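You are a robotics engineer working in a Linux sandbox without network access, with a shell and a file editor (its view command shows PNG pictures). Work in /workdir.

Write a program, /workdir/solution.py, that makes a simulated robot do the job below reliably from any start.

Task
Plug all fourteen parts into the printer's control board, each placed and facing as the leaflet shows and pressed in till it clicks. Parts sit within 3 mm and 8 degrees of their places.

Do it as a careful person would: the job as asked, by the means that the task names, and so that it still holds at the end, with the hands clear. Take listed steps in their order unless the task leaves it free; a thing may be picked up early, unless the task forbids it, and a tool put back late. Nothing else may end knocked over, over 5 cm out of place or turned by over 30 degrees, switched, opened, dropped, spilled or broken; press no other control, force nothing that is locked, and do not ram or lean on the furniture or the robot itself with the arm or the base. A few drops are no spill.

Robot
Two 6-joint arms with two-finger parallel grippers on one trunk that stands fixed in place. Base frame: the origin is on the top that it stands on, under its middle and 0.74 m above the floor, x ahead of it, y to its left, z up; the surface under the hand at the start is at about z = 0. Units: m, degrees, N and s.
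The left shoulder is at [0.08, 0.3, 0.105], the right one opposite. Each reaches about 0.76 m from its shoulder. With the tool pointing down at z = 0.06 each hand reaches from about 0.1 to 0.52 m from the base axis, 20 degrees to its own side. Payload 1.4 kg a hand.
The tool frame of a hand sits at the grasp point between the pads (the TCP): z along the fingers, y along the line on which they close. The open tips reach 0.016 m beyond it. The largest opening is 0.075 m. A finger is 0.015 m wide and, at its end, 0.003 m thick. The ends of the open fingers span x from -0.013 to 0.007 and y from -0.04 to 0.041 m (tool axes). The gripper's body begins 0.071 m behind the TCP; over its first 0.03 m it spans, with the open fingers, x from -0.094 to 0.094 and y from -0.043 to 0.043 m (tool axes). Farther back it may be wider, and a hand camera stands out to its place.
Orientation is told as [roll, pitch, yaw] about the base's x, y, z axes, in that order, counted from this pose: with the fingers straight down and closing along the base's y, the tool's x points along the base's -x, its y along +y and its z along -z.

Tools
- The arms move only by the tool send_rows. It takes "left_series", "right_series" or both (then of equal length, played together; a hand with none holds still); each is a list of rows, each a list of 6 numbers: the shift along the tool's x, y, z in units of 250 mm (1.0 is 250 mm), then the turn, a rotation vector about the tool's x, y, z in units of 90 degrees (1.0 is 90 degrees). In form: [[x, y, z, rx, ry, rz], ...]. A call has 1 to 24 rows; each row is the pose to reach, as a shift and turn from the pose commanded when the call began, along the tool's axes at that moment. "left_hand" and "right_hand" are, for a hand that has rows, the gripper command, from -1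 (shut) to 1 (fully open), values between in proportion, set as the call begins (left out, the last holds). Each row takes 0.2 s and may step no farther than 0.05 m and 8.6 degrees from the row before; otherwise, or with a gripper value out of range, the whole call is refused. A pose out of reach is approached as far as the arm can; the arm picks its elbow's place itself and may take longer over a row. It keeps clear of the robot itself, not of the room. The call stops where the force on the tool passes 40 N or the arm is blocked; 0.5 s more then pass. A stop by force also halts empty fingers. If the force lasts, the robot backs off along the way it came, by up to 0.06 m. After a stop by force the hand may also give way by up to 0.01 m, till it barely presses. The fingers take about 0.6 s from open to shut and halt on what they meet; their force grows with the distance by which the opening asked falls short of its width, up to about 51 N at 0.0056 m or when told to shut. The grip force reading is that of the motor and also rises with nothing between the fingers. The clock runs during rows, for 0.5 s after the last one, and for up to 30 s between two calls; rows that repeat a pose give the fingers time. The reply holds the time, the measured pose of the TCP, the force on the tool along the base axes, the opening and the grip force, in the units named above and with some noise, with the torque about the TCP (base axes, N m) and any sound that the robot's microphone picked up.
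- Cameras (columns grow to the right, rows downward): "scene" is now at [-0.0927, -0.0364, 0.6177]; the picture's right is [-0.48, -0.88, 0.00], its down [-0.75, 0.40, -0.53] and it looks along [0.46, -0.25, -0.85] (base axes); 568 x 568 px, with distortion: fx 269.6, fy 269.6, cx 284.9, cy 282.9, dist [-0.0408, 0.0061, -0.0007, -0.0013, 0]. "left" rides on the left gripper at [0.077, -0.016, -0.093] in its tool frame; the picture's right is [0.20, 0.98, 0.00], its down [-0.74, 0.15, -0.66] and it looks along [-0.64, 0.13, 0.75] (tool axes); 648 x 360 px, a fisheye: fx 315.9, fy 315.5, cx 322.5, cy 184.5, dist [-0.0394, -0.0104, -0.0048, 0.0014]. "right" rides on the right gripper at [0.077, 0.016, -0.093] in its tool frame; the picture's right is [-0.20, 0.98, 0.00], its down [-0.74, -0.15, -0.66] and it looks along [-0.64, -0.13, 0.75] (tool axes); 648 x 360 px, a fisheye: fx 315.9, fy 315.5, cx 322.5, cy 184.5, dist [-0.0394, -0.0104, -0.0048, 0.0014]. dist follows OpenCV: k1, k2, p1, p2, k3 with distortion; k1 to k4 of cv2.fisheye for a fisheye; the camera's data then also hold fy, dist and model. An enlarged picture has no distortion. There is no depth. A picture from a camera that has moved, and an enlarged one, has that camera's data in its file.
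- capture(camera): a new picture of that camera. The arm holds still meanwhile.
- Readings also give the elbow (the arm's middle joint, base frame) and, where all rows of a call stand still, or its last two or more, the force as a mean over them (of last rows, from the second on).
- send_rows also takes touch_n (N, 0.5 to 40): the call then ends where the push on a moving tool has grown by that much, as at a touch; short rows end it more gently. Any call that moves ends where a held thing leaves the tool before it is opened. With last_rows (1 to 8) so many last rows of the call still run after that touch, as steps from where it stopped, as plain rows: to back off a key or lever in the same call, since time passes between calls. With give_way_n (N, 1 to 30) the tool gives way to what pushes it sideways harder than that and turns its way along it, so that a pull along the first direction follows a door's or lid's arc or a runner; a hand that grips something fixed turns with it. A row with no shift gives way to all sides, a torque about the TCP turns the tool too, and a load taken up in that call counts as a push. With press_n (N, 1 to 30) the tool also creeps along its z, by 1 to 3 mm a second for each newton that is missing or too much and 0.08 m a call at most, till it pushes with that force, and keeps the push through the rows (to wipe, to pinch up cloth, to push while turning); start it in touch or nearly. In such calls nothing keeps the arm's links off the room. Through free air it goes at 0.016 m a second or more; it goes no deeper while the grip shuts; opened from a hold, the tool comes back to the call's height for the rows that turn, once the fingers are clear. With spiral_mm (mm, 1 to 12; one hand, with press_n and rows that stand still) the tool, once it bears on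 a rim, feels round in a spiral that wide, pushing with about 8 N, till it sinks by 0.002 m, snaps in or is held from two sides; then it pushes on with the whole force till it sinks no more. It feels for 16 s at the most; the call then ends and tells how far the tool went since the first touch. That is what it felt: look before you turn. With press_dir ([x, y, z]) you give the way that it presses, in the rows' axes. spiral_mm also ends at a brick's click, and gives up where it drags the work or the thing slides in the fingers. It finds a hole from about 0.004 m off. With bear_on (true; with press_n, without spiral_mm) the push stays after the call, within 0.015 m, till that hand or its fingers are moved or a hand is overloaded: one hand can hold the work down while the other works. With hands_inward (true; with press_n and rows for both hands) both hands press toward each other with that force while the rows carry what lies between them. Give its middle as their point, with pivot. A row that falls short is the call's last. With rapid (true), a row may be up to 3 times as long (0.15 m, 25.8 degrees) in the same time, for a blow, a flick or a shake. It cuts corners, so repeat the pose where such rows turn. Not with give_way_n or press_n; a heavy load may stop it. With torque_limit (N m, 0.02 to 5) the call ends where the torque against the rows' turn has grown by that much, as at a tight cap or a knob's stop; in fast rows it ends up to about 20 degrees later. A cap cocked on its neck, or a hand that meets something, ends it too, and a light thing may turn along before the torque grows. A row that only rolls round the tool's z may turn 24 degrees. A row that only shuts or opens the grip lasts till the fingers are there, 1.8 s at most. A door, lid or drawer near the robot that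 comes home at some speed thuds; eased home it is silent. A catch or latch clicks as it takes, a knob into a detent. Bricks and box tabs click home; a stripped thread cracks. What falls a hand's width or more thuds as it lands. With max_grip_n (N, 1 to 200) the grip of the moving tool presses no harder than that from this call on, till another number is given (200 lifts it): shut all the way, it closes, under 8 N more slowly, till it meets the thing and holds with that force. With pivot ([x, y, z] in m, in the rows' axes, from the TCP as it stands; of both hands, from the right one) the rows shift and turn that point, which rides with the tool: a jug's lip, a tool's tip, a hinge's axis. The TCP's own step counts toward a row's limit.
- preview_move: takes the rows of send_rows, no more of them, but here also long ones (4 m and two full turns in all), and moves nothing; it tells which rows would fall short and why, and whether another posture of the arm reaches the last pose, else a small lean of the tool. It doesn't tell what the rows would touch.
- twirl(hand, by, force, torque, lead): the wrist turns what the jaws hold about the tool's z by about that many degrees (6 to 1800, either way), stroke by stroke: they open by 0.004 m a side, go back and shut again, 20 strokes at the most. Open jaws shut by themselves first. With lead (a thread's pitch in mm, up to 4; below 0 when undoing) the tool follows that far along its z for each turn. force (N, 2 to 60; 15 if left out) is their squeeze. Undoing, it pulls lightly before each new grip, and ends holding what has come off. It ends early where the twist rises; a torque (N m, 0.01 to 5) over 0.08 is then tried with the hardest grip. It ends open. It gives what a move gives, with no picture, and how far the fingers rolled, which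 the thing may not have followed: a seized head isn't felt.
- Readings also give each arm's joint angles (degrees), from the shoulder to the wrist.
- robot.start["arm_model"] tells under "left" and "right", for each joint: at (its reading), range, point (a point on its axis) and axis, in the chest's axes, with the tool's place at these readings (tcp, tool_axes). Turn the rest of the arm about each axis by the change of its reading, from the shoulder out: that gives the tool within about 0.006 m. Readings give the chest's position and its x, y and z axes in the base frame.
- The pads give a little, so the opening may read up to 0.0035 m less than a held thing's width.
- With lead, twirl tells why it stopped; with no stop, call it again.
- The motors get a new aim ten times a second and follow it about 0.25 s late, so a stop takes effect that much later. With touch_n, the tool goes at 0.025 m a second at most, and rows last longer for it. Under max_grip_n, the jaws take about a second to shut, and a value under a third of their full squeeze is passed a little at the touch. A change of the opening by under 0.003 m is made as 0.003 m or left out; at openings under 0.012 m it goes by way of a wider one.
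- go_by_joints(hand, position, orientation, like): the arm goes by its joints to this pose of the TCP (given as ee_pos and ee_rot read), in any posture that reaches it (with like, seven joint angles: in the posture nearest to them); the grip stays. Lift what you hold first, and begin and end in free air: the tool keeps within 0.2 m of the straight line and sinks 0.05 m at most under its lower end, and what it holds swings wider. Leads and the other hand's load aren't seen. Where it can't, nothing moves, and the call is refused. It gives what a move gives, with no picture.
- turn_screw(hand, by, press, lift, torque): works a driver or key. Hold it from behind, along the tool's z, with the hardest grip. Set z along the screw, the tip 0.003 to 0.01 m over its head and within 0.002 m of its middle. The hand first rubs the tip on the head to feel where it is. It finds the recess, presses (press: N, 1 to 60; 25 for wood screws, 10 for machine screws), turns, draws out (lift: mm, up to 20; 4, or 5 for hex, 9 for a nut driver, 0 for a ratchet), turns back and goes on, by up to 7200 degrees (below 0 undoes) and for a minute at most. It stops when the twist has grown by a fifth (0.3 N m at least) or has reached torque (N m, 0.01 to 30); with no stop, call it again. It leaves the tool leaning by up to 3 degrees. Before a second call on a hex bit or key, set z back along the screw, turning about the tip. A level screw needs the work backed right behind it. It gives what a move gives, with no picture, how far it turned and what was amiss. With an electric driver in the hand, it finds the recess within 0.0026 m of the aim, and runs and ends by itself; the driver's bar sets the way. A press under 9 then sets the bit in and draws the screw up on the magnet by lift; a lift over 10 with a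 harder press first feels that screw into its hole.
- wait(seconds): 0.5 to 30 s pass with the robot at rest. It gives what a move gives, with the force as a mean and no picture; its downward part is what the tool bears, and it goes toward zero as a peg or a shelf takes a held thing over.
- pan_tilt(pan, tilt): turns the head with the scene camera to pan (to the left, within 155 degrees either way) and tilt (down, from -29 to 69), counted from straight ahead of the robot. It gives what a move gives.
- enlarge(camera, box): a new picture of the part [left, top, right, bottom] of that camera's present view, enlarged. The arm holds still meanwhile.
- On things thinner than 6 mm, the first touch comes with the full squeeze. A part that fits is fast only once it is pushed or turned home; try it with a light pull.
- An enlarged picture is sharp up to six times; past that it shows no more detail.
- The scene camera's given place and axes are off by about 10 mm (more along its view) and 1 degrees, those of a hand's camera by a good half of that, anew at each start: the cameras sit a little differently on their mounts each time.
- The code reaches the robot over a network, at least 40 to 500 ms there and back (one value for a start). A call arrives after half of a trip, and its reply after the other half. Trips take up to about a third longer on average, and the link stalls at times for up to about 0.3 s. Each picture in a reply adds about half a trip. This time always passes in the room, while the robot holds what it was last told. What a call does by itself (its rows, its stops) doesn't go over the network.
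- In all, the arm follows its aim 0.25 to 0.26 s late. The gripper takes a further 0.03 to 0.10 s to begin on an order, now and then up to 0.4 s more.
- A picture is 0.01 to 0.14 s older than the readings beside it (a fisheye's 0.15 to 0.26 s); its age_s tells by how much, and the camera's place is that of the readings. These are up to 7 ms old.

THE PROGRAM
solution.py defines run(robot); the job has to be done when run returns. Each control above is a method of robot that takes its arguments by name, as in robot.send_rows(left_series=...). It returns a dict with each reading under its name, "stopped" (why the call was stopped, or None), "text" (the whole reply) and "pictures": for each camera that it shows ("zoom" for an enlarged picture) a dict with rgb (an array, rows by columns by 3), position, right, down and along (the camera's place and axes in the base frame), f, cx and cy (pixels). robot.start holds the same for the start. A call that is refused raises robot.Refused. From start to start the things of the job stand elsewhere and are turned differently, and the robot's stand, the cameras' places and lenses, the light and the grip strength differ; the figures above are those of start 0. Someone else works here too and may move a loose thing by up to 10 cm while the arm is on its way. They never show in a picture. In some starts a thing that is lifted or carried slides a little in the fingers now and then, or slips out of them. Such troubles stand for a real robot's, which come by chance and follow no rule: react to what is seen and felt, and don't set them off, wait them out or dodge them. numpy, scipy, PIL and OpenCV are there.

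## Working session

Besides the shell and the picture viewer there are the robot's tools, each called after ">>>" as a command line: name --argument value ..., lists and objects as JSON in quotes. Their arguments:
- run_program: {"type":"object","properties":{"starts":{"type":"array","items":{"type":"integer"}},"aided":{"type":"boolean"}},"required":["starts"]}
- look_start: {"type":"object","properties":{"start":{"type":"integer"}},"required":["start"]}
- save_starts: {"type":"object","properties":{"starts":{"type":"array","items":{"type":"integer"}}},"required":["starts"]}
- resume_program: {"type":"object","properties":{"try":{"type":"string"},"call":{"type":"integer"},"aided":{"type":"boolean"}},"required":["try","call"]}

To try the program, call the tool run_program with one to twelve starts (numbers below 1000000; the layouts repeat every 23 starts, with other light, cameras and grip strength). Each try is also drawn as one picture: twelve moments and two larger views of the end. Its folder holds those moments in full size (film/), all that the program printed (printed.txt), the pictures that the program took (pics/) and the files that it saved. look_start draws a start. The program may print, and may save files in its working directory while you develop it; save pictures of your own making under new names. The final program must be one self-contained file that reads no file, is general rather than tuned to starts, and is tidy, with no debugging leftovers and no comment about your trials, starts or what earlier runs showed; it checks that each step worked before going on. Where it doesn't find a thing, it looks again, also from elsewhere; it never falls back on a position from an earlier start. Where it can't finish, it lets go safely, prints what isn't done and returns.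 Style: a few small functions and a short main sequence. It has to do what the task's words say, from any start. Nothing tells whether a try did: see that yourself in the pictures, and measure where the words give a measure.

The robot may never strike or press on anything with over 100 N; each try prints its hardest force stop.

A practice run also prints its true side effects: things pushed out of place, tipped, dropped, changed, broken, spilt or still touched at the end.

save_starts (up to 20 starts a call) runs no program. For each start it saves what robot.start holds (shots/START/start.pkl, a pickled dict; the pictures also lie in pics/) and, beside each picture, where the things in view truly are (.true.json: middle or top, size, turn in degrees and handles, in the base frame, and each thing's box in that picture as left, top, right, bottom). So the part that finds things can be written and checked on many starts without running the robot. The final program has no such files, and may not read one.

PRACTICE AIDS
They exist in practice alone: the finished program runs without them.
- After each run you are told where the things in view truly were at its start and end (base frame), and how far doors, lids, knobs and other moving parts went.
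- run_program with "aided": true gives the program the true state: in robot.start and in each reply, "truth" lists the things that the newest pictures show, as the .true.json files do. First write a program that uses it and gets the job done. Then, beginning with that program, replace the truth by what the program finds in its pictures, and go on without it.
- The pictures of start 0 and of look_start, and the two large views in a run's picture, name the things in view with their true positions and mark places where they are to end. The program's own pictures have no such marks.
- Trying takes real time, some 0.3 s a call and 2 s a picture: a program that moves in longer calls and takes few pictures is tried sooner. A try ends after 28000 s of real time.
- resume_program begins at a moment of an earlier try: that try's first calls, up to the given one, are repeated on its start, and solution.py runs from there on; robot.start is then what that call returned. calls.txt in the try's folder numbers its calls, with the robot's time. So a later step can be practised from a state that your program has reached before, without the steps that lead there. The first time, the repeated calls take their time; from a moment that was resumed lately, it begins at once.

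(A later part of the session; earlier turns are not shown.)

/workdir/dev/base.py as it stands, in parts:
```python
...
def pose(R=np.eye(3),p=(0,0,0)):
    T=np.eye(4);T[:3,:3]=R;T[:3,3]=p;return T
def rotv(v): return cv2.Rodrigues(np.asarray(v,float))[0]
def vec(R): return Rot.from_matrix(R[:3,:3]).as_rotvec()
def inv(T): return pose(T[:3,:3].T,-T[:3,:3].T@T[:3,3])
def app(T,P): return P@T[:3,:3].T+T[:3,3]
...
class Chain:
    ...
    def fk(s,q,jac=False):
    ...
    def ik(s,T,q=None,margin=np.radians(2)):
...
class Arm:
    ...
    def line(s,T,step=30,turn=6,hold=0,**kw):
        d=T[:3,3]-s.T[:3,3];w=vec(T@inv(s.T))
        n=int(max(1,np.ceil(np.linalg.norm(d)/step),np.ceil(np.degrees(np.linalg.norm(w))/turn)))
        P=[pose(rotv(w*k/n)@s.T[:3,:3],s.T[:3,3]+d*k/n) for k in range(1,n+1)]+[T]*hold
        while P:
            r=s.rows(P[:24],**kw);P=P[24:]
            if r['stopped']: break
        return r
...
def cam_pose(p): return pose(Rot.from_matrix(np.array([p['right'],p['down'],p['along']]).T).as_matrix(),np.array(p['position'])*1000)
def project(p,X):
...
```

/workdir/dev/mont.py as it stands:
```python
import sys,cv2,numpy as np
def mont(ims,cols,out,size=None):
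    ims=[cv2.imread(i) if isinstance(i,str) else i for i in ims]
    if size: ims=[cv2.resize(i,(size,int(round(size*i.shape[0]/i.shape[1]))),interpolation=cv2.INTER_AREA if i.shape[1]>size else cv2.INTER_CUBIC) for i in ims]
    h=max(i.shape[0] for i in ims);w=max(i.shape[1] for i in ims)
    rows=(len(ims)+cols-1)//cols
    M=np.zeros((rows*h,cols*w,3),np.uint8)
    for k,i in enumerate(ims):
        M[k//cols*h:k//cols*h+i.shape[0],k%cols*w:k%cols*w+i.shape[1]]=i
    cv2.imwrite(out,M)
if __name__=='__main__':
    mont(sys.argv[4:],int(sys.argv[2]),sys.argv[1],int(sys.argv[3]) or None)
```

```bash
cd /workdir; ls runs/007_start0; cat runs/007_start0/printed.txt | head -40
```

```text
calls.txt
film
film.png
log.pkl
pics
printed.txt
solution.py
0 [-40.5 -12.7 120.1  73.7  74.5  40.3] [-1.5 -1.3  1.7] [ 0.9 -0.2 -0.6] None fk err [0.31 0.11 0.27] 2
1 [ 36.2 -12.7 130.7  75.2 119.9 -63.6] [-0.6  0.4 -0.9] [-0.1  0.3 -1.3] None fk err [ 0.29 -0.03 -0.08] 10
2 [-44.6  -4.1 120.3  73.2  72.2  56.8] [ 1.3  0.8 -0.5] [-0.6  0.6  1.2] None fk err [-0.06 -0.14 -0.19] 17
3 [ 43.9   0.9 124.7  81.8 124.8 -32. ] [ 0.3 -1.2 -0.9] [-0.   0.1 -0.9] None fk err [-0.19  0.06 -0.19] 24
4 [  8.2 -17.4 115.4  81.7 107.4  56.2] [-2.8 -3.2 -4. ] [ 3.1 -0.4 -2.8] None fk err [-0.05  0.43 -0.22] 29
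5 [ 12.4 -17.9 126.9  69.5 103.2 -73.2] [ 3.1 -0.9  8.1] [ 1.4 -0.1  1.9] None fk err [-0.09  0.14 -0.46] 34
6 [-18.2 -32.6 132.2  68.   79.  -89.1] [-0.1  1.4  0.6] [-0.7 -0.1 -0.4] None fk err [ 0.12 -0.09 -0.1 ] 38
7 [ -9.9   0.9 109.3  76.9  94.5  17.1] [-2.9  1.2 -4.7] [-1.2 -0.2 -0.4] None fk err [-0.15  0.24 -0.39] 42
8 [  3.9 -10.6 117.8  75.3  97.1 -63.5] [3.6 1.1 1.9] [-0.8  0.2  0.7] None fk err [-0.14  0.11 -0.22] 47
9 [   1.    -8.8  117.9   78.3   95.1 -108.3] [ 3.2 -1.6  3.8] [ 1.1  1.8 -0.5] None fk err [-0.19 -0.24 -0.23] 51
10 [-27.    6.8 105.4  81.7  78.3 -16.7] [-6.1  0.3 -4.4] [ 0.7  1.2 -0.6] None fk err [-0.24  0.19 -0.14] 56
11 [-27.4  -6.9 107.6  81.9  79.7  20.6] [7.2 0.3 1.8] [-1.2  0.6  0.3] None fk err [ 0.15 -0.02 -0.28] 59
12 [-47.4 -11.8 124.2  71.5  71.5  46.6] [-5.  -3.2  0.2] [ 1.3 -0.8  0. ] None fk err [0.11 0.2  0.04] 63
13 [ 30.5 -16.5 122.4  82.2 116.3 -48.4] [ 0.5 -1.3  1.1] [ 0.2  0.3 -1.4] None fk err [-0.37  0.08 -0.08] 72
14 [-30.4   9.9 100.6  84.6  76.4  -3.7] [1.5 0.5 5.7] [ 0.7 -1.4 -1.9] None fk err [-0.21 -0.06 -0.22] 77
15 [ 28.5   1.4 117.4  80.7 115.5 -46.2] [2.6 0.6 2.2] [-2.  -1.   0.9] None fk err [-0.11 -0.02  0.1 ] 83
16 [-47.5  12.6 108.7  81.3  67.6  26.6] [-0.7  0.2 -1.4] [ 0.6 -1.2 -2.2] None fk err [-0.   -0.    0.13] 89
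17 [-17.7 -29.4 122.6  74.7  90.8  82.7] [ 4.3 -1.3  6.7] [0.5 1.1 1.1] None fk err [ 0.06 -0.09 -0.28] 93
18 [-41.5 -24.4 122.5  75.1  73.4  44.9] [ 1.9 -2.3 -1.9] [-0.5 -1.9 -0.2] None fk err [-0.01  0.48 -0.09] 97
19 [-29.2 -10.3 120.2  70.9  80.   24.3] [-6.5  6.1 -1.6] [-0.4  2.5  1. ] None fk err [-0.07  0.3  -0.18] 101
20 [ 16.3   9.5 111.6  77.8 110.  -33.6] [ 0.2 -1.3 -1.6] [ 1.  -0.5  1. ] None fk err [-0.01  0.23 -0.19] 106
21 [ -5.1 -26.9 123.6  74.2 102.2  96.3] [ 3.1 -1.2  4.1] [ 0.4 -0.9 -2.4] None fk err [0.32 0.18 0.01] 112
22 [ 20.1   7.9 112.4  82.7 109.2 -67.6] [-0.4 -0.1  1. ] [-0.   0.3 -1.1] None fk err [0.45 0.2  0.  ] 120
23 [-22.8  -6.8 108.3  86.   81.1 -99.1] [ 2.8 -1.1 -2.7] [-1.7  1.5 -0.8] None fk err [ 0.23  0.3  -0.16] 124
```

```bash
cd /workdir/dev; cat > sfm.py <<'EOF'
from base import *
import sys
from scipy.optimize import least_squares
from scipy.sparse import lil_matrix
L=[e for e in pickle.load(open('../runs/007_start0/log.pkl','rb')) if e['box'] is not None and e['cam']=='right']
np.set_printoptions(precision=2,suppress=True,linewidth=150)
# rectify on z=19 plane, SIFT there, track, bundle adjust
S=4;X0,Y0=258,-350
gx,gy=np.meshgrid(np.arange(-130,130,1/S),np.arange(-95,95,1/S))
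G=np.stack([X0-gy,Y0-gx,np.full(gx.shape,19.)],-1)
sift=cv2.SIFT_create(contrastThreshold=0.015)
F=[]
for e in L:
    C=cam_pose(e);uv=project(e,app(inv(C),G)).astype(np.float32)
    im=cv2.remap(e['rgb'],uv[...,0],uv[...,1],cv2.INTER_CUBIC)
    k,d=sift.detectAndCompute(cv2.cvtColor(im,cv2.COLOR_RGB2GRAY),None)
    xy=np.array([a.pt for a in k]);W=np.stack([X0-(xy[:,1]/S-95),Y0-(xy[:,0]/S-130),np.full(len(xy),19.)],-1)
    F.append((xy,project(e,app(inv(C),W)),d,W))
par={}
def find(a):
    while par.setdefault(a,a)!=a: a=par[a]
    return a
bf=cv2.BFMatcher()
for i in range(len(L)):
    for j in range(i):
        m=[a for a,b in bf.knnMatch(F[i][2],F[j][2],2) if a.distance<0.7*b.distance]
        if len(m)<15: continue
        A=F[i][0][[a.queryIdx for a in m]];B=F[j][0][[a.trainIdx for a in m]]
        H,ok=cv2.findHomography(A,B,cv2.RANSAC,1.2)
        if ok.sum()<15: continue
        for a,o in zip(m,ok.ravel()):
            if o: par[find((i,a.queryIdx))]=find((j,a.trainIdx))
tr={}
for a in list(par): tr.setdefault(find(a),[]).append(a)
tr=[t for t in tr.values() if len(t)>=5 and len({a[0] for a in t})==len(t)]
print(len(tr),'tracks',np.bincount([a[0] for t in tr for a in t]))
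ci=np.array([a[0] for t in tr for a in t]);pi=np.array([k for k,t in enumerate(tr) for a in t]);ob=np.array([F[a[0]][1][a[1]] for t in tr for a in t])
P0=np.array([np.mean([F[a[0]][3][a[1]] for a in t],0) for t in tr]);C0=[cam_pose(e) for e in L];n=len(L)
def cams(x): return [C0[i]@pose(rotv(x[6*i+3:6*i+6]/200),x[6*i:6*i+3]) for i in range(n)]
def res(x):
    P=x[6*n:].reshape(-1,3);out=np.zeros_like(ob)
    for i,C in enumerate(cams(x)):
        s=ci==i;out[s]=project(L[i],app(inv(C),P[pi[s]]))-ob[s]
    return np.r_[out.ravel(),x[:6*n]*0.02]
sp=lil_matrix((2*len(ci)+6*n,6*n+3*len(tr)))
for k in range(len(ci)):
    sp[2*k:2*k+2,6*ci[k]:6*ci[k]+6]=1;sp[2*k:2*k+2,6*n+3*pi[k]:6*n+3*pi[k]+3]=1
for k in range(6*n): sp[2*len(ci)+k,k]=1
x=np.r_[np.zeros(6*n),P0.ravel()]
from scipy.optimize._numdiff import approx_derivative,group_columns
import scipy.sparse as ss, scipy.sparse.linalg as sl
gr=group_columns(sp)
for it in range(15):
    r=res(x);J=approx_derivative(res,x,sparsity=(sp,gr),method='2-point',abs_step=1e-4)
    w=1/np.sqrt(1+(r/(0.4 if it>3 else 20))**2);w[-6*n:]=1;Jw=ss.diags(w)@J
    x=x-sl.spsolve((Jw.T@Jw+1e-6*ss.eye(len(x))).tocsc(),Jw.T@(w*r))
print('median res',np.median(abs(res(x)[:-6*n])))
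P=x[6*n:].reshape(-1,3);C=cams(x)
# plane
ok=np.ones(len(P),bool)
for th in (3,1,.5,.3,.2):
    c=P[ok].mean(0);nn=np.linalg.svd(P[ok]-c)[2][2];nn*=np.sign(nn[2]);ok=abs((P-c)@nn)<th
print('plane',c,nn,ok.mean())
R=Rot.align_vectors([[0,0,1]],[nn])[0].as_matrix();A=pose(R,c-R@c);C=[A@k for k in C]
pickle.dump((C,c[2]),open('sfm.pkl','wb'))
G[...,2]=c[2];ims=[]
for e,k in zip(L,C):
    uv=project(e,app(inv(k),G)).astype(np.float32);ims.append(cv2.remap(e['rgb'],uv[...,0],uv[...,1],cv2.INTER_CUBIC))
cv2.imwrite('/tmp/a.png',np.median(ims,0).astype(np.uint8)[...,::-1])
EOF
time python3 sfm.py
```

```text
572 tracks [318 299 215 324 235 275 227 302 281 120 305 367 333 324 328 347 309 263 366 358 295 171 161 229]
median res 0.06405812870639238
plane [ 226.59 -344.4    28.33] [-0.    0.01  1.  ] 0.8986013986013986
real	0m16.551s
user	0m22.890s
sys	0m1.247s
```

View /tmp/a.png

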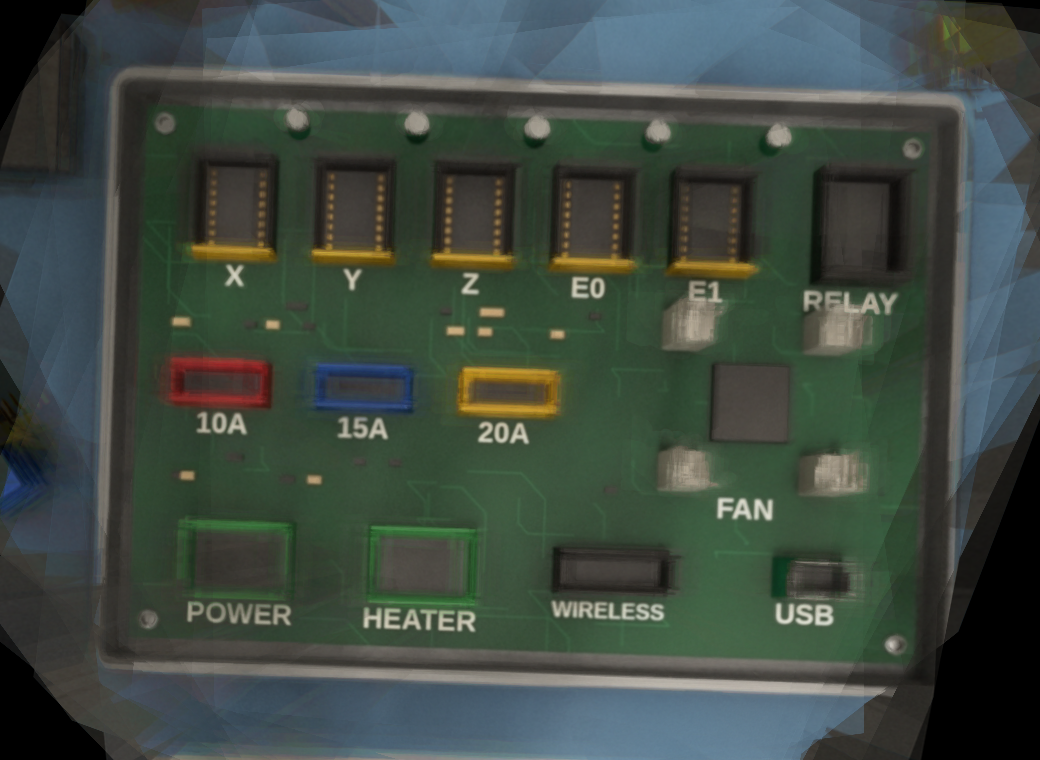

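```bash
cd /workdir/dev; cat > sfm2.py <<'EOF'
from base import *
from mont import mont
L=[e for e in pickle.load(open('../runs/007_start0/log.pkl','rb')) if e['box'] is not None and e['cam']=='right']
C,z=pickle.load(open('sfm.pkl','rb'))
# screw holes in the picture
H=np.array([[165,123],[912,148],[148,619],[896,645]])/4
W=np.stack([258-(H[:,1]-95),-350-(H[:,0]-130)],-1);c=W.mean(0)
d=(W[0]-W[1])+(W[2]-W[3]);yaw=np.arctan2(-d[0],d[1]);print(np.linalg.norm(W[0]-W[1]),np.linalg.norm(W[0]-W[2]),c,np.degrees(yaw))
B=pose(rotv([0,0,yaw]),[c[0],c[1],z]);C=[inv(B)@k for k in C]
pickle.dump(C,open('sfm2.pkl','wb'))
S=6
gx,gy=np.meshgrid(np.arange(-115,115,1/S),np.arange(-82,82,1/S))
def view(zz):
    G=np.stack([-gy,-gx,np.full(gx.shape,zz)],-1);ims=[]
    for e,k in zip(L,C):
        uv=project(e,app(inv(k),G)).astype(np.float32);im=cv2.remap(e['rgb'],uv[...,0],uv[...,1],cv2.INTER_CUBIC).astype(np.float32)
        im[im.sum(-1)==0]=np.nan;ims.append(im)
    ims=np.array(ims);m=np.nanmedian(ims,0);return m,np.nanmedian(abs(ims-m).sum(-1),0)
im=np.ascontiguousarray(np.nan_to_num(view(5.)[0])[...,::-1].astype(np.uint8))
for v in range(-110,111,10):
    cv2.line(im,((115-v)*S,0),((115-v)*S,8),(0,255,255),1);cv2.putText(im,str(v),((115-v)*S-12,20),0,.4,(0,255,255))
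for v in range(-80,81,10):
    cv2.line(im,(0,(82-v)*S),(8,(82-v)*S),(0,255,255),1);cv2.putText(im,str(v),(10,(82-v)*S+4),0,.4,(0,255,255))
cv2.imwrite('/tmp/a.png',im)
mont([L[i]['rgb'][...,::-1] for i in (0,3,5,23)],2,'/tmp/b.png')
EOF
time python3 sfm2.py 2>/dev/null
```

```text
186.85455573787866 124.07281128434222 [ 257.0625 -352.5625] -1.953814063623789
real	0m10.443s
user	0m8.225s
sys	0m2.517s
```

View /tmp/a.png

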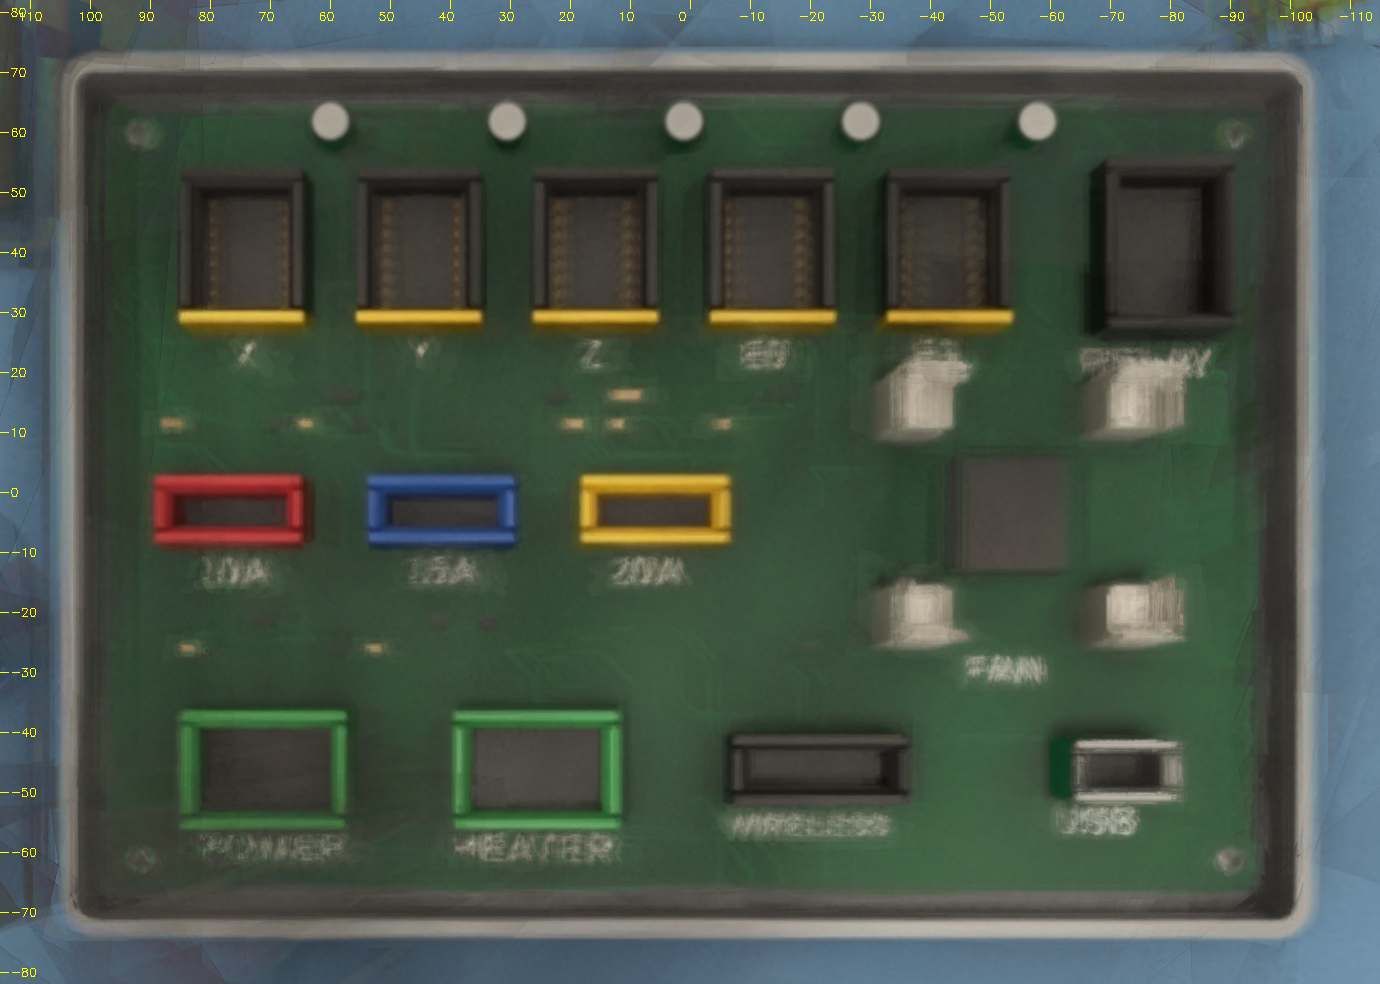

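View /tmp/b.png

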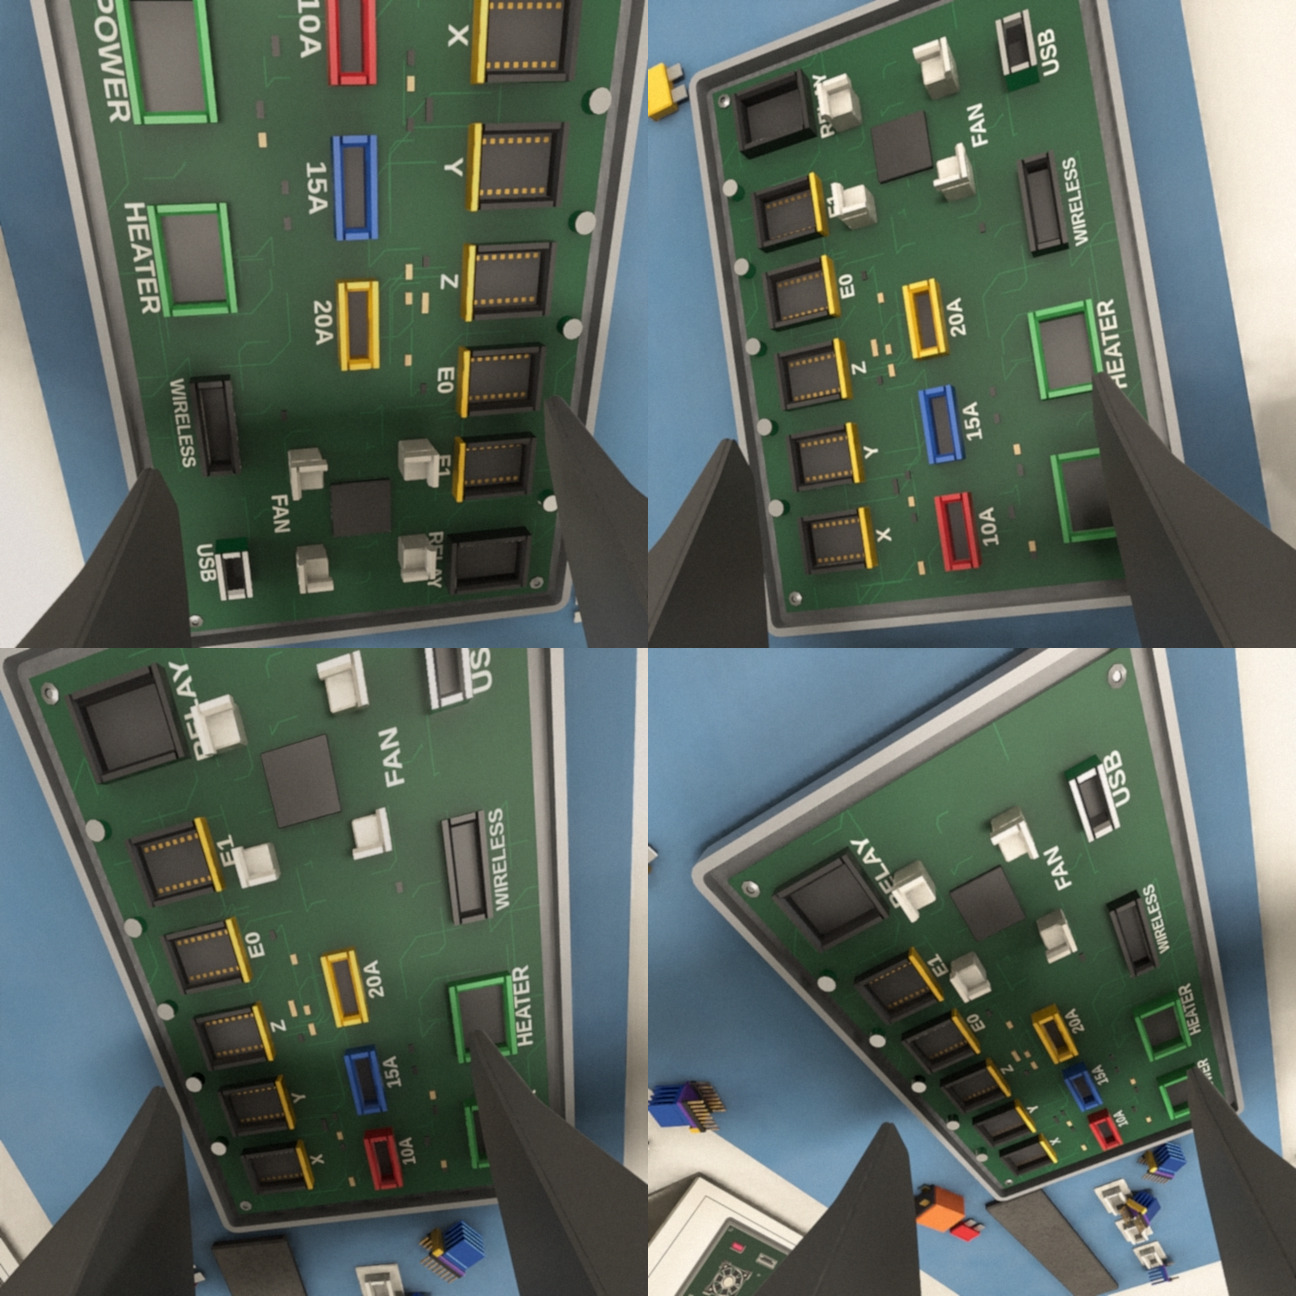

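```bash
cd /workdir/dev; cat > geo.py <<'EOF'
from base import *
from scipy.spatial import ConvexHull
from itertools import product
def unit(v): return v/(np.linalg.norm(v,axis=-1,keepdims=True)+1e-12)
SIGNS=np.array(list(product((-1,1),repeat=3)))
def box(colour,centre,size,bevel=0):
    h=np.array(size)/2
    if not bevel: return colour,SIGNS*h+centre
    return colour,np.vstack([SIGNS*(h-bevel*(1-e)) for e in np.eye(3)])+centre
def slab(colour,x,y,z0,z1,sx,sy,bevel=0): return box(colour,(x,y,(z0+z1)/2),(sx,sy,z1-z0),bevel)
def disc(colour,x,y,z0,z1,r,n=12):
    a=np.arange(n)*2*np.pi/n
    return colour,np.array([(x+r*np.cos(t),y+r*np.sin(t),z) for t in a for z in (z0,z1)])
class Model:
    def __init__(s,solids,step=1.5):
        s.solids=solids;planes=[];s.first=[];owner=[];E=[];nv=0
        s.V=np.vstack([v for c,v in solids])
        for k,(c,v) in enumerate(solids):
            h=ConvexHull(v);eq=h.equations[np.unique(h.equations.round(5)+0.0,axis=0,return_index=True)[1]]
            s.first.append(len(planes));planes+=list(eq);owner+=[k]*len(eq)
            on=abs(v@eq[:,:3].T+eq[:,3])<1e-4
            for i,j in zip(*np.nonzero(np.triu(on.astype(int)@on.T>=2,1))):
                L=np.linalg.norm(v[i]-v[j]);n=int(round(L/(step(c) if callable(step) else step)))
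                E+=[(nv+i,nv+j,(t+.5)/n) for t in range(n)]
            nv+=len(v)
        s.planes=np.array(planes,np.float32);s.owner=np.array(owner);s.colour=np.array([c for c,v in solids]+['air'])
        E=np.array(E);s.i,s.j,s.t=E[:,0].astype(int),E[:,1].astype(int),E[:,2:]
        s.P=s.V[s.i]*(1-s.t)+s.V[s.j]*s.t;s.D=unit(s.V[s.j]-s.V[s.i])
    def cast(s,eye,dirs):
        N=s.planes[:,:3];den=dirs.astype(np.float32)@N.T;den[den==0]=1e-9
        t=-(np.asarray(eye,np.float32)@N.T+s.planes[:,3])/den
        tin=np.where(den<0,t,np.float32(-np.inf));near=np.maximum.reduceat(tin,s.first,1)
        far=np.minimum.reduceat(np.where(den>0,t,np.float32(np.inf)),s.first,1)
        near[(near>far)|(near<0)]=np.inf
        k=near.argmin(1);d=near[np.arange(len(k)),k]
        face=np.where(s.owner==k[:,None],tin,-np.inf).argmax(1)
        return np.where(np.isfinite(d),k,-1),N[face],d
    def seen(s,eye,eps=0.15,idx=None):
        idx=np.arange(len(s.P)) if idx is None else idx
        P=s.P[idx];ray=P-eye;L=np.linalg.norm(ray,axis=1);side=unit(np.cross(s.D[idx],ray))
        ka,na,da=s.cast(eye,unit(ray+eps*side));kb,nb,db=s.cast(eye,unit(ray-eps*side))
        ca,cb=s.colour[ka],s.colour[kb]
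        ok=(abs(np.minimum(da,db)-L)<6*eps)&((ca!=cb)|((na*nb).sum(1)<.8))
        return idx[ok],side[ok],ca[ok],cb[ok]
def profile(img,uv,n,reach,step=1.):
    k=np.arange(-reach,reach+1)*step;xy=(uv[:,None]+n[:,None]*k[:,None]).astype(np.float32)
    return cv2.remap(img,xy[...,0],xy[...,1],cv2.INTER_LINEAR,borderMode=cv2.BORDER_REPLICATE)
def find_edges(pic,T,m,reach,sub=None):
    """T model->camera"""
    if 'img' not in pic: pic['img']=cv2.GaussianBlur(pic['rgb'].astype(np.float32),(0,0),0.7)
    X=app(T,m.P);uv=project(pic,X);H,W=pic['img'].shape[:2]
    idx=np.nonzero((X[:,2]>20)&(uv>4).all(1)&(uv<[W-5,H-5]).all(1))[0]
    if sub is not None: idx=np.intersect1d(idx,sub)
    idx,side,ca,cb=m.seen(inv(T)[:3,3],idx=idx)
    uv=uv[idx];t=unit(project(pic,app(T,m.P[idx]+.1*m.D[idx]))-uv);n=t[:,::-1]*[1,-1]
    n*=np.sign(((project(pic,app(T,m.P[idx]+.1*side))-uv)*n).sum(1))[:,None]
    pr=sum(profile(pic['img'],uv+t*d,n,reach+2) for d in(-1,0,1))/3
    g=np.linalg.norm(pr[:,2:]-pr[:,:-2],axis=2)
    peak=(g[:,1:-1]>=g[:,2:])&(g[:,1:-1]>g[:,:-2]);k=np.arange(-reach,reach+1)
    sc=np.sqrt(g[:,1:-1])*peak*np.exp(-.5*(k/(.6*reach))**2);b=sc.argmax(1);r=np.arange(len(b))
    g0,g1,g2=g[r,b],g[r,b+1],g[r,b+2];off=k[b]+.5*(g0-g2)/np.minimum(g0-2*g1+g2,-1e-6)
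    ok=(sc[r,b]>0)&(g1>8)
    return idx[ok],(uv+n*off[:,None])[ok],n[ok],np.minimum(g1[ok]/40,1),ca[ok],cb[ok]
def nudge(T,x,c=np.zeros(3)):
    R=rotv(x[3:]);return T@pose(R,c-R@c+x[:3])
def bundle(make,par,free,pics,Ts,reaches,movecam=True,step=1.5,sig=0.5,prior=0.02,verbose=True,eps=None):
    """fit parameters of make(par) and the poses Ts (model->camera)"""
    par=dict(par);Ts=list(Ts);p0=dict(par)
    for reach in reaches:
        m=Model(make(par),step);V0=m.V
        dV=[(np.vstack([v for c,v in make({**par,k:par[k]+1e-3})])-V0)/1e-3 for k in free]
        n=len(free);A=np.zeros((n+6*len(pics),)*2);b=np.zeros(len(A));rs=[]
        for v,(p,T) in enumerate(zip(pics,Ts)):
            idx,uv,nn,w,ca,cb=find_edges(p,T,m,reach);P=m.P[idx]
            if len(idx)<5: continue
            f=lambda T,P:(project(p,app(T,P))*nn).sum(1)
            f0=f(T,P);r=(uv*nn).sum(1)-f0
            G=np.stack([(f(T,P+e*1e-3)-f0)/1e-3 for e in np.eye(3)],1)
            J=np.zeros((len(r),len(A)))
            for k,d in enumerate(dV): J[:,k]=(G*(d[m.i[idx]]*(1-m.t[idx])+d[m.j[idx]]*m.t[idx])).sum(1)
            if movecam: J[:,n+6*v:n+6*v+6]=np.hstack([G,np.cross(P,G)])
            w=w/(1+(r/max(sig,reach/4))**2);A+=J.T@(J*w[:,None]);b+=J.T@(w*r);rs.append(r)
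        A[np.arange(n),np.arange(n)]+=prior;b[:n]+=prior*np.array([p0[k]-par[k] for k in free])
        x=np.linalg.solve(A+1e-3*np.eye(len(A)),b)*1.3
        for k,d in zip(free,x): par[k]+=d
        Ts=[nudge(T,x[n+6*v:n+6*v+6]) for v,T in enumerate(Ts)]
    if verbose:
        sd=np.sqrt(np.diag(np.linalg.inv(A+1e-3*np.eye(len(A)))))
        print('median |r|',np.median(abs(np.concatenate(rs))).round(3),' '.join(f'{k}={par[k]:.2f}'+('?' if s>0.15 else '') for k,s in zip(free,sd)))
    return par,Ts
def draw(pic,T,m,scale=1,col=(0,255,255),im=None):
    if im is None: im=cv2.resize(np.ascontiguousarray(pic['rgb'][...,::-1]),None,fx=scale,fy=scale,interpolation=cv2.INTER_CUBIC)
    idx=m.seen(inv(T)[:3,3])[0];X=app(T,m.P[idx]);uv=(project(pic,X[X[:,2]>5])+.5)*scale-.5
    for u,v in uv:
        if abs(u)<5000 and abs(v)<5000: cv2.circle(im,(int(u*16),int(v*16)),10,col,-1,cv2.LINE_AA,4)
    return im
EOF
cat > fitboard.py <<'EOF'
from geo import *
from mont import mont
L=[e for e in pickle.load(open('../runs/007_start0/log.pkl','rb')) if e['box'] is not None and e['cam']=='right']
C=pickle.load(open('sfm2.pkl','rb'))
for k in C: k[:3,3]*=190/186.85
def socket(c,x,y,sx,sy,h,w,front=None):
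    out=[]
    for s in(-1,1):
        out.append(slab(front if front and s<0 else c,x+s*(sx-w)/2,y,0,h,w,sy))
        out.append(slab(c,x,y+s*(sy-w)/2,0,h,sx-2*w,w))
    return out+[slab('floor',x,y,0,.1,sx-2*w,sy-2*w)]
def make(p):
    S=[slab('pcb',0,0,-1.6,0,136,200)]
    for i in range(5): S+=socket('black',p['dx'],p['dy']-p['dp']*i,p['dsx'],p['dsy'],p['dh'],p['dw'],'yellow')+[disc('cap',p['cx'],p['cy']-30*i,0,p['ch'],p['cr'])]
    S+=socket('black',p['rx'],p['ry'],p['rsx'],p['rsy'],p['rh'],p['rw'])
    for i,c in enumerate(['red','blue','yellow']): S+=socket(c,p['fx'],p['fy']-p['fp']*i,p['fsx'],p['fsy'],p['fh'],p['fw'])
    for i in range(2): S+=socket('green',p['tx'],p['ty']-p['tp']*i,p['tsx'],p['tsy'],p['th'],p['tw'])
    S+=socket('black',p['wx'],p['wy'],p['wsx'],p['wsy'],p['wh'],p['ww'])
    S+=socket('steel',p['ux'],p['uy'],p['usx'],p['usy'],p['uh'],p['uw'])
    S.append(slab('chip',p['nx'],p['ny'],0,p['chh'],p['chs'],p['chs']))
    for a,b in product((-1,1),repeat=2):
        S.append(slab('white',p['nx']+a*p['px'],p['ny']+b*p['px'],0,p['ph'],p['ps'],p['ps']))
    for s in(-1,1):
        S.append(slab('case',s*(p['kx']-p['kw']/2),0,p['k0'],p['k1'],p['kw'],2*p['ky']-16))
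        S.append(slab('case',0,s*(p['ky']-p['kw']/2),p['k0'],p['k1'],2*p['kx']-16,p['kw']))
    return S
par=dict(dx=41.8,dy=76,dp=30,dsx=26,dsy=21.3,dh=5,dw=2,cx=63,cy=61,ch=5,cr=3.2,rx=42,ry=-80,rsx=29,rsy=22,rh=9,rw=2,fx=-3,fy=78,fp=36,fsx=11.5,fsy=25.4,fh=6,fw=2,
 tx=-47,ty=72,tp=46,tsx=20,tsy=28,th=5,tw=2,wx=-47,wy=-22,wsx=11.5,wsy=30,wh=7,ww=2,ux=-47,uy=-74,usx=10,usy=18,uh=9,uw=2,nx=-3,ny=-56,chh=1.5,chs=20,px=17.5,ph=12,ps=8,kx=75.5,ky=107.5,kw=3,k0=-10,k1=8)
Ts=[inv(k) for k in C]
par,_=bundle(make,par,list(par),L,Ts,[8,8,6,6,4,4,3,3,2,2,2,2],movecam=False,step=3)
pickle.dump((par,Ts),open('board.pkl','wb'))
m=Model(make(par),1)
mont([draw(L[i],Ts[i],m) for i in (0,5)],2,'/tmp/a.png')
EOF
time python3 fitboard.py
```

```text
median |r| 0.26 dx=41.47 dy=75.91 dp=29.90 dsx=25.59 dsy=20.86 dh=6.03 dw=1.82 cx=62.87 cy=61.11 ch=5.16 cr=3.15 rx=41.68 ry=-80.62 rsx=28.63 rsy=21.75 rh=6.93 rw=2.05 fx=-3.03 fy=77.95 fp=35.91 fsx=11.35 fsy=24.88 fh=6.90 fw=1.76 tx=-46.93 ty=71.96 tp=45.88 tsx=19.87 tsy=27.84 th=6.89 tw=1.70 wx=-46.94 wy=-21.77 wsx=11.75 wsy=29.64 wh=6.70 ww=1.59 ux=-46.96 uy=-72.57 usx=10.43 usy=19.67 uh=9.79 uw=1.76 nx=-3.11 ny=-55.72 chh=1.60 chs=19.22 px=17.84 ph=9.18 ps=9.81 kx=75.99 ky=107.95 kw=3.20 k0=-11.13? k1=2.66
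real	0m23.738s
user	0m44.195s
sys	0m2.461s
```

View /tmp/a.png

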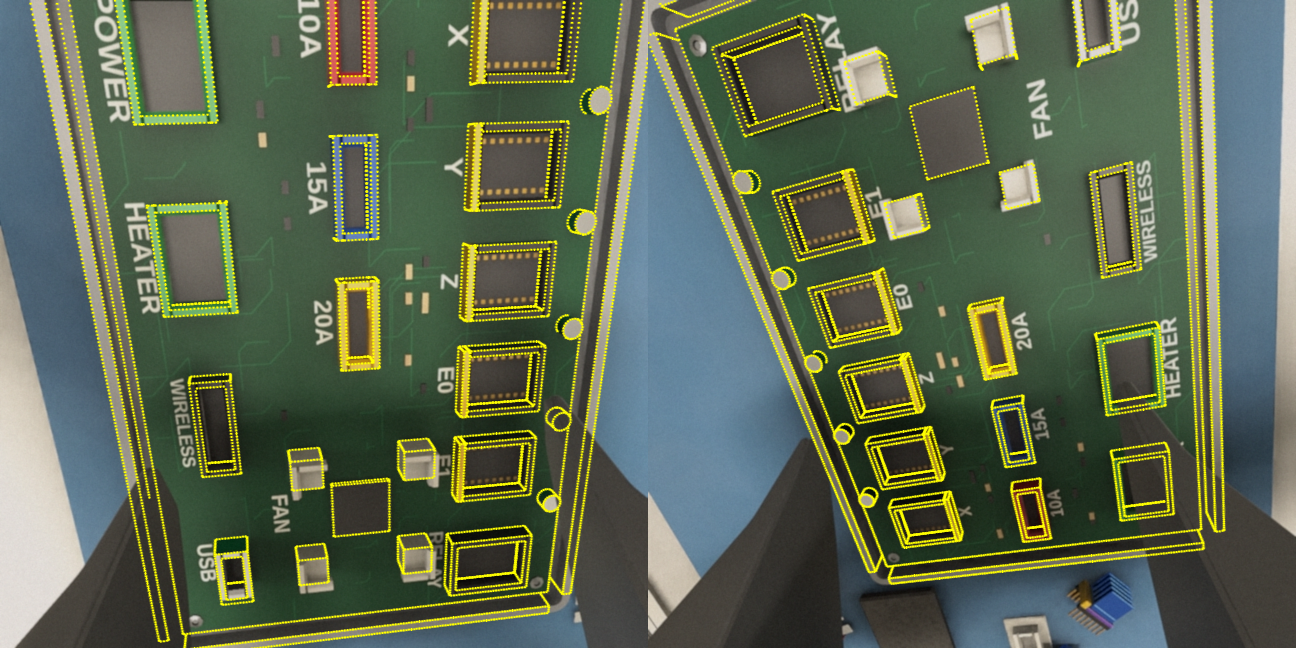

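```bash
cd /workdir/dev; cat > kerr.py <<'EOF'
from geo import *
from scipy.optimize import least_squares
np.set_printoptions(precision=2,suppress=True,linewidth=170)
L=[e for e in pickle.load(open('../runs/007_start0/log.pkl','rb')) if e['box'] is not None and e['cam']=='right']
par,Ts=pickle.load(open('board.pkl','rb'))
S=pickle.load(open('../shots/0/start.pkl','rb'));ch=Chain(S,'right')
B=pose(p=[258,-350,19.6]);C=[]
for T in Ts:
    k=inv(T);k[:3,3]*=1.003;C.append(B@k)
X0=inv(L[0]['T'])@cam_pose(L[0]);print(X0)
for e,c in list(zip(L,C))[:24:2]:
    D=inv(cam_pose(e))@c;Dt=X0@D@inv(X0)
    print(np.degrees(e['q']).round(),Dt[:3,3],np.degrees(vec(Dt)))
def fit(name,n,f):
    def res(x):
        out=[]
        for e,c in zip(L,C):
            T=f(e,x[6:]);D=inv(T@nudge(X0,x[:6]))@c;D=X0@D@inv(X0)
            out.append(np.r_[D[:3,3],np.degrees(vec(D))*2])
        return np.r_[np.concatenate(out),x*1e-2]
    s=least_squares(res,np.zeros(6+n));r=s.fun[:6*len(L)].reshape(-1,6)
    print(name,'rms mm',r[:,:3].std(0),'deg',r[:,3:].std(0)/2,'\n  mount',s.x[:3],np.degrees(s.x[3:6]),'\n  ',s.x[6:])
    return r
def delta(e,dq): return ch.fk(e['q']+np.radians(dq))@inv(ch.fk(e['q']))@e['T']
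fit('mount',0,lambda e,x:e['T'])
fit('offs',6,lambda e,x:delta(e,x))
def grav(e):
    T,J,P=ch.fk(e['q'],True);A=J[3:].T
    cs=[(P[1]+P[2])/2,(P[2]+P[3])/2,(P[3]+P[4])/2,P[5],app(T,np.array([0,0,-100.]))];ms=[1.47,.98,.47,.4,.7]
    return np.array([sum(m*np.cross(c-P[j],[0,0,-9.81e-3])@A[j] for k,(c,m) in enumerate(zip(cs,ms)) if k+1>=j) for j in range(6)])
r=fit('offs+grav',12,lambda e,x:delta(e,x[:6]+x[6:]*grav(e)))
r=fit('offs+grav+base',18,lambda e,x:nudge(np.eye(4),np.r_[x[12:15],np.radians(x[15:18])],np.array([60,-300,0.]))@delta(e,x[:6]+x[6:12]*grav(e)))
r=fit('offs+grav+base+scale',24,lambda e,x:nudge(np.eye(4),np.r_[x[12:15],np.radians(x[15:18])],np.array([60,-300,0.]))@delta(e,x[:6]+x[6:12]*grav(e)+x[18:]*(e['q']-ch.at)))
# per view joint error
for e,c in zip(L,C):
    q=ch.ik(c@inv(X0),e['q'],-1);print(np.degrees(e['q']).round(),np.degrees(q-e['q']),grav(e))
EOF
time python3 kerr.py
```

```text
[[ -0.2   -0.74  -0.65  78.08]
 [  0.98  -0.15  -0.13  15.44]
 [ -0.    -0.66   0.75 -92.8 ]
 [  0.     0.     0.     1.  ]]
[-40. -13. 120.  74.  74.  40.] [5.22 0.58 6.28] [-0.15  0.84 -2.22]
[-45.  -4. 120.  73.  72.  57.] [4.37 0.81 6.33] [-0.01  0.73 -2.37]
[  8. -17. 115.  82. 107.  56.] [4.24 1.45 4.88] [-0.04  0.28 -2.57]
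[-18. -33. 132.  68.  79. -89.] [-0.16  2.39  6.78] [-0.86 -0.54 -2.11]
[  4. -11. 118.  75.  97. -64.] [0.25 0.82 5.1 ] [-0.81 -0.33 -2.04]
[-27.   7. 105.  82.  78. -17.] [-0.03  2.3   5.34] [-0.7   0.03 -2.52]
[-47. -12. 124.  72.  72.  47.] [5.11 0.1  6.67] [-0.02  0.89 -2.23]
[-30.  10. 101.  85.  76.  -4.] [0.53 2.55 5.48] [-0.65  0.2  -2.51]
[-48.  13. 109.  81.  68.  27.] [2.86 2.45 6.38] [-0.38  0.61 -2.51]
[-42. -24. 123.  75.  73.  45.] [ 5.27 -0.56  6.52] [-0.11  0.83 -2.04]
[ 16.  10. 112.  78. 110. -34.] [-0.91 -0.31  3.7 ] [-0.56 -0.19 -2.02]
[ 20.   8. 112.  83. 109. -68.] [ 0.14 -2.16  3.64] [-0.49 -0.37 -2.01]
mount rms mm [2.69 1.75 0.98] deg [0.28 0.37 0.23] 
  mount [-2.86 -3.92  3.16] [ 0.33  1.54 -1.46] 
   []
offs rms mm [0.82 1.12 0.61] deg [0.2  0.2  0.28] 
  mount [-6.98 -3.65  3.04] [ 0.15  2.33 -2.37] 
   [ 0.7   0.26 -0.01  0.08 -0.27  1.86]
offs+grav rms mm [0.49 0.5  0.38] deg [0.21 0.24 0.18] 
  mount [ 5.7  -4.7   2.34] [ 0.36 -1.46  2.  ] 
   [ 0.65  0.36 -1.28  0.22 -0.28 -3.95  0.   -0.04  0.24  0.58  0.25  2.12]
offs+grav+base rms mm [0.28 0.27 0.16] deg [0.08 0.07 0.14] 
  mount [-14.62  -1.05   0.8 ] [ 0.52  4.87 -5.51] 
   [ 0.02  0.14  0.38  0.05 -0.1   5.16  0.    0.07  0.11  1.06  1.86  0.25  6.92  1.79 -2.07 -0.03 -1.19 -0.05]
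offs+grav+base+scale rms mm [0.29 0.25 0.13] deg [0.09 0.05 0.13] 
  mount [-15.4   -0.44   0.71] [ 0.4   5.14 -5.8 ] 
   [-0.03 -0.49  0.41  0.39 -0.11  5.57 -0.    0.11  0.01  0.74  1.34 -0.2   5.96  1.93 -4.56  0.02 -0.97 -0.03 -0.16 -0.61 -0.02 -0.61  0.06 -0.02]
[-40. -13. 120.  74.  74.  40.] [ 1.31  0.04  1.37 -1.05 -0.64 -1.02] [ 0.    3.05  4.92 -0.17  0.35 -0.06]
[ 36. -13. 131.  75. 120. -64.] [-0.41  0.26  1.02 -1.08  0.14 -2.1 ] [ 0.    2.72  4.59 -0.35 -0.52  0.  ]
[-45.  -4. 120.  73.  72.  57.] [ 1.27  0.25  1.08 -1.38 -0.89 -1.2 ] [ 0.    4.06  4.67 -0.31  0.42 -0.01]
[ 44.   1. 125.  82. 125. -32.] [-0.33  0.44  0.72 -0.84  0.18 -1.88] [ 0.    4.09  3.96 -0.78 -0.42  0.06]
[  8. -17. 115.  82. 107.  56.] [ 0.98  0.41  1.12 -0.96 -0.17 -1.37] [ 0.    2.46  5.   -0.07  0.06  0.05]
[ 12. -18. 127.  70. 103. -73.] [-0.08  0.03  1.2  -0.68 -0.04 -1.97] [ 0.    2.5   5.12  0.04 -0.42  0.03]
[-18. -33. 132.  68.  79. -89.] [ 0.57 -0.28  1.74 -0.86 -0.15 -1.66] [ 0.    0.93  5.51  0.43 -0.18  0.06]
[-10.   1. 109.  77.  94.  17.] [ 0.63  0.14  0.89 -0.94 -0.63 -1.47] [ 0.    4.81  4.68 -0.39  0.04  0.03]
[  4. -11. 118.  75.  97. -64.] [ 0.02 -0.05  1.21 -0.69 -0.37 -1.86] [ 0.    3.41  4.98 -0.11 -0.34  0.  ]
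[   1.   -9.  118.   78.   95. -108.] [ 0.13  0.12  0.97 -0.96 -0.18 -2.21] [ 0.    3.76  5.06 -0.01 -0.34 -0.05]
[-27.   7. 105.  82.  78. -17.] [ 0.9  -0.2   1.19 -1.02 -0.61 -1.6 ] [ 0.    5.48  4.47 -0.57  0.03 -0.08]
[-27.  -7. 108.  82.  80.  21.] [ 1.07 -0.22  1.38 -1.07 -0.65 -1.27] [ 0.    3.81  4.83 -0.26  0.21 -0.05]
[-47. -12. 124.  72.  72.  47.] [ 1.4   0.09  1.32 -1.28 -0.77 -0.94] [ 0.    3.09  4.82 -0.22  0.4  -0.05]
[ 30. -16. 122.  82. 116. -48.] [-0.09  0.04  1.24 -1.03 -0.03 -1.89] [ 0.    2.37  4.79 -0.31 -0.46  0.06]
[-30.  10. 101.  85.  76.  -4.] [ 0.91 -0.11  1.11 -0.94 -0.76 -1.65] [ 0.    5.92  4.46 -0.61  0.12 -0.07]
[ 29.   1. 117.  81. 115. -46.] [-0.1   0.32  0.82 -0.78 -0.03 -1.88] [ 0.    4.55  4.34 -0.58 -0.43  0.01]
[-48.  13. 109.  81.  68.  27.] [ 1.18  0.15  1.03 -1.19 -1.02 -1.51] [ 0.    5.99  4.13 -0.73  0.32 -0.04]
[-18. -29. 123.  75.  91.  83.] [ 1.12  0.27  1.22 -1.   -0.22 -0.93] [ 0.    1.22  5.39  0.38  0.28 -0.06]
[-42. -24. 123.  75.  73.  45.] [ 1.51 -0.19  1.45 -1.15 -0.47 -0.61] [ 0.    1.61  5.13  0.05  0.37 -0.09]
[-29. -10. 120.  71.  80.  24.] [ 0.9  -0.02  1.21 -0.91 -0.61 -0.95] [ 0.    3.34  4.86 -0.21  0.23 -0.05]
[ 16.  10. 112.  78. 110. -34.] [ 0.03  0.3   0.61 -0.66 -0.28 -1.79] [ 0.    5.64  4.24 -0.63 -0.34  0.03]
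[ -5. -27. 124.  74. 102.  96.] [ 1.04  0.58  1.07 -1.01 -0.05 -1.26] [ 0.    1.59  5.44  0.38  0.17 -0.05]
[ 20.   8. 112.  83. 109. -68.] [-0.27  0.29  0.57 -0.62 -0.17 -1.99] [ 0.    5.47  4.3  -0.58 -0.42 -0.07]
[-23.  -7. 108.  86.  81. -99.] [ 0.23 -0.25  1.52 -0.96 -0.33 -2.05] [ 0.    4.02  5.02 -0.07 -0.2  -0.03]
real	0m25.943s
user	0m25.946s
sys	0m0.096s
```

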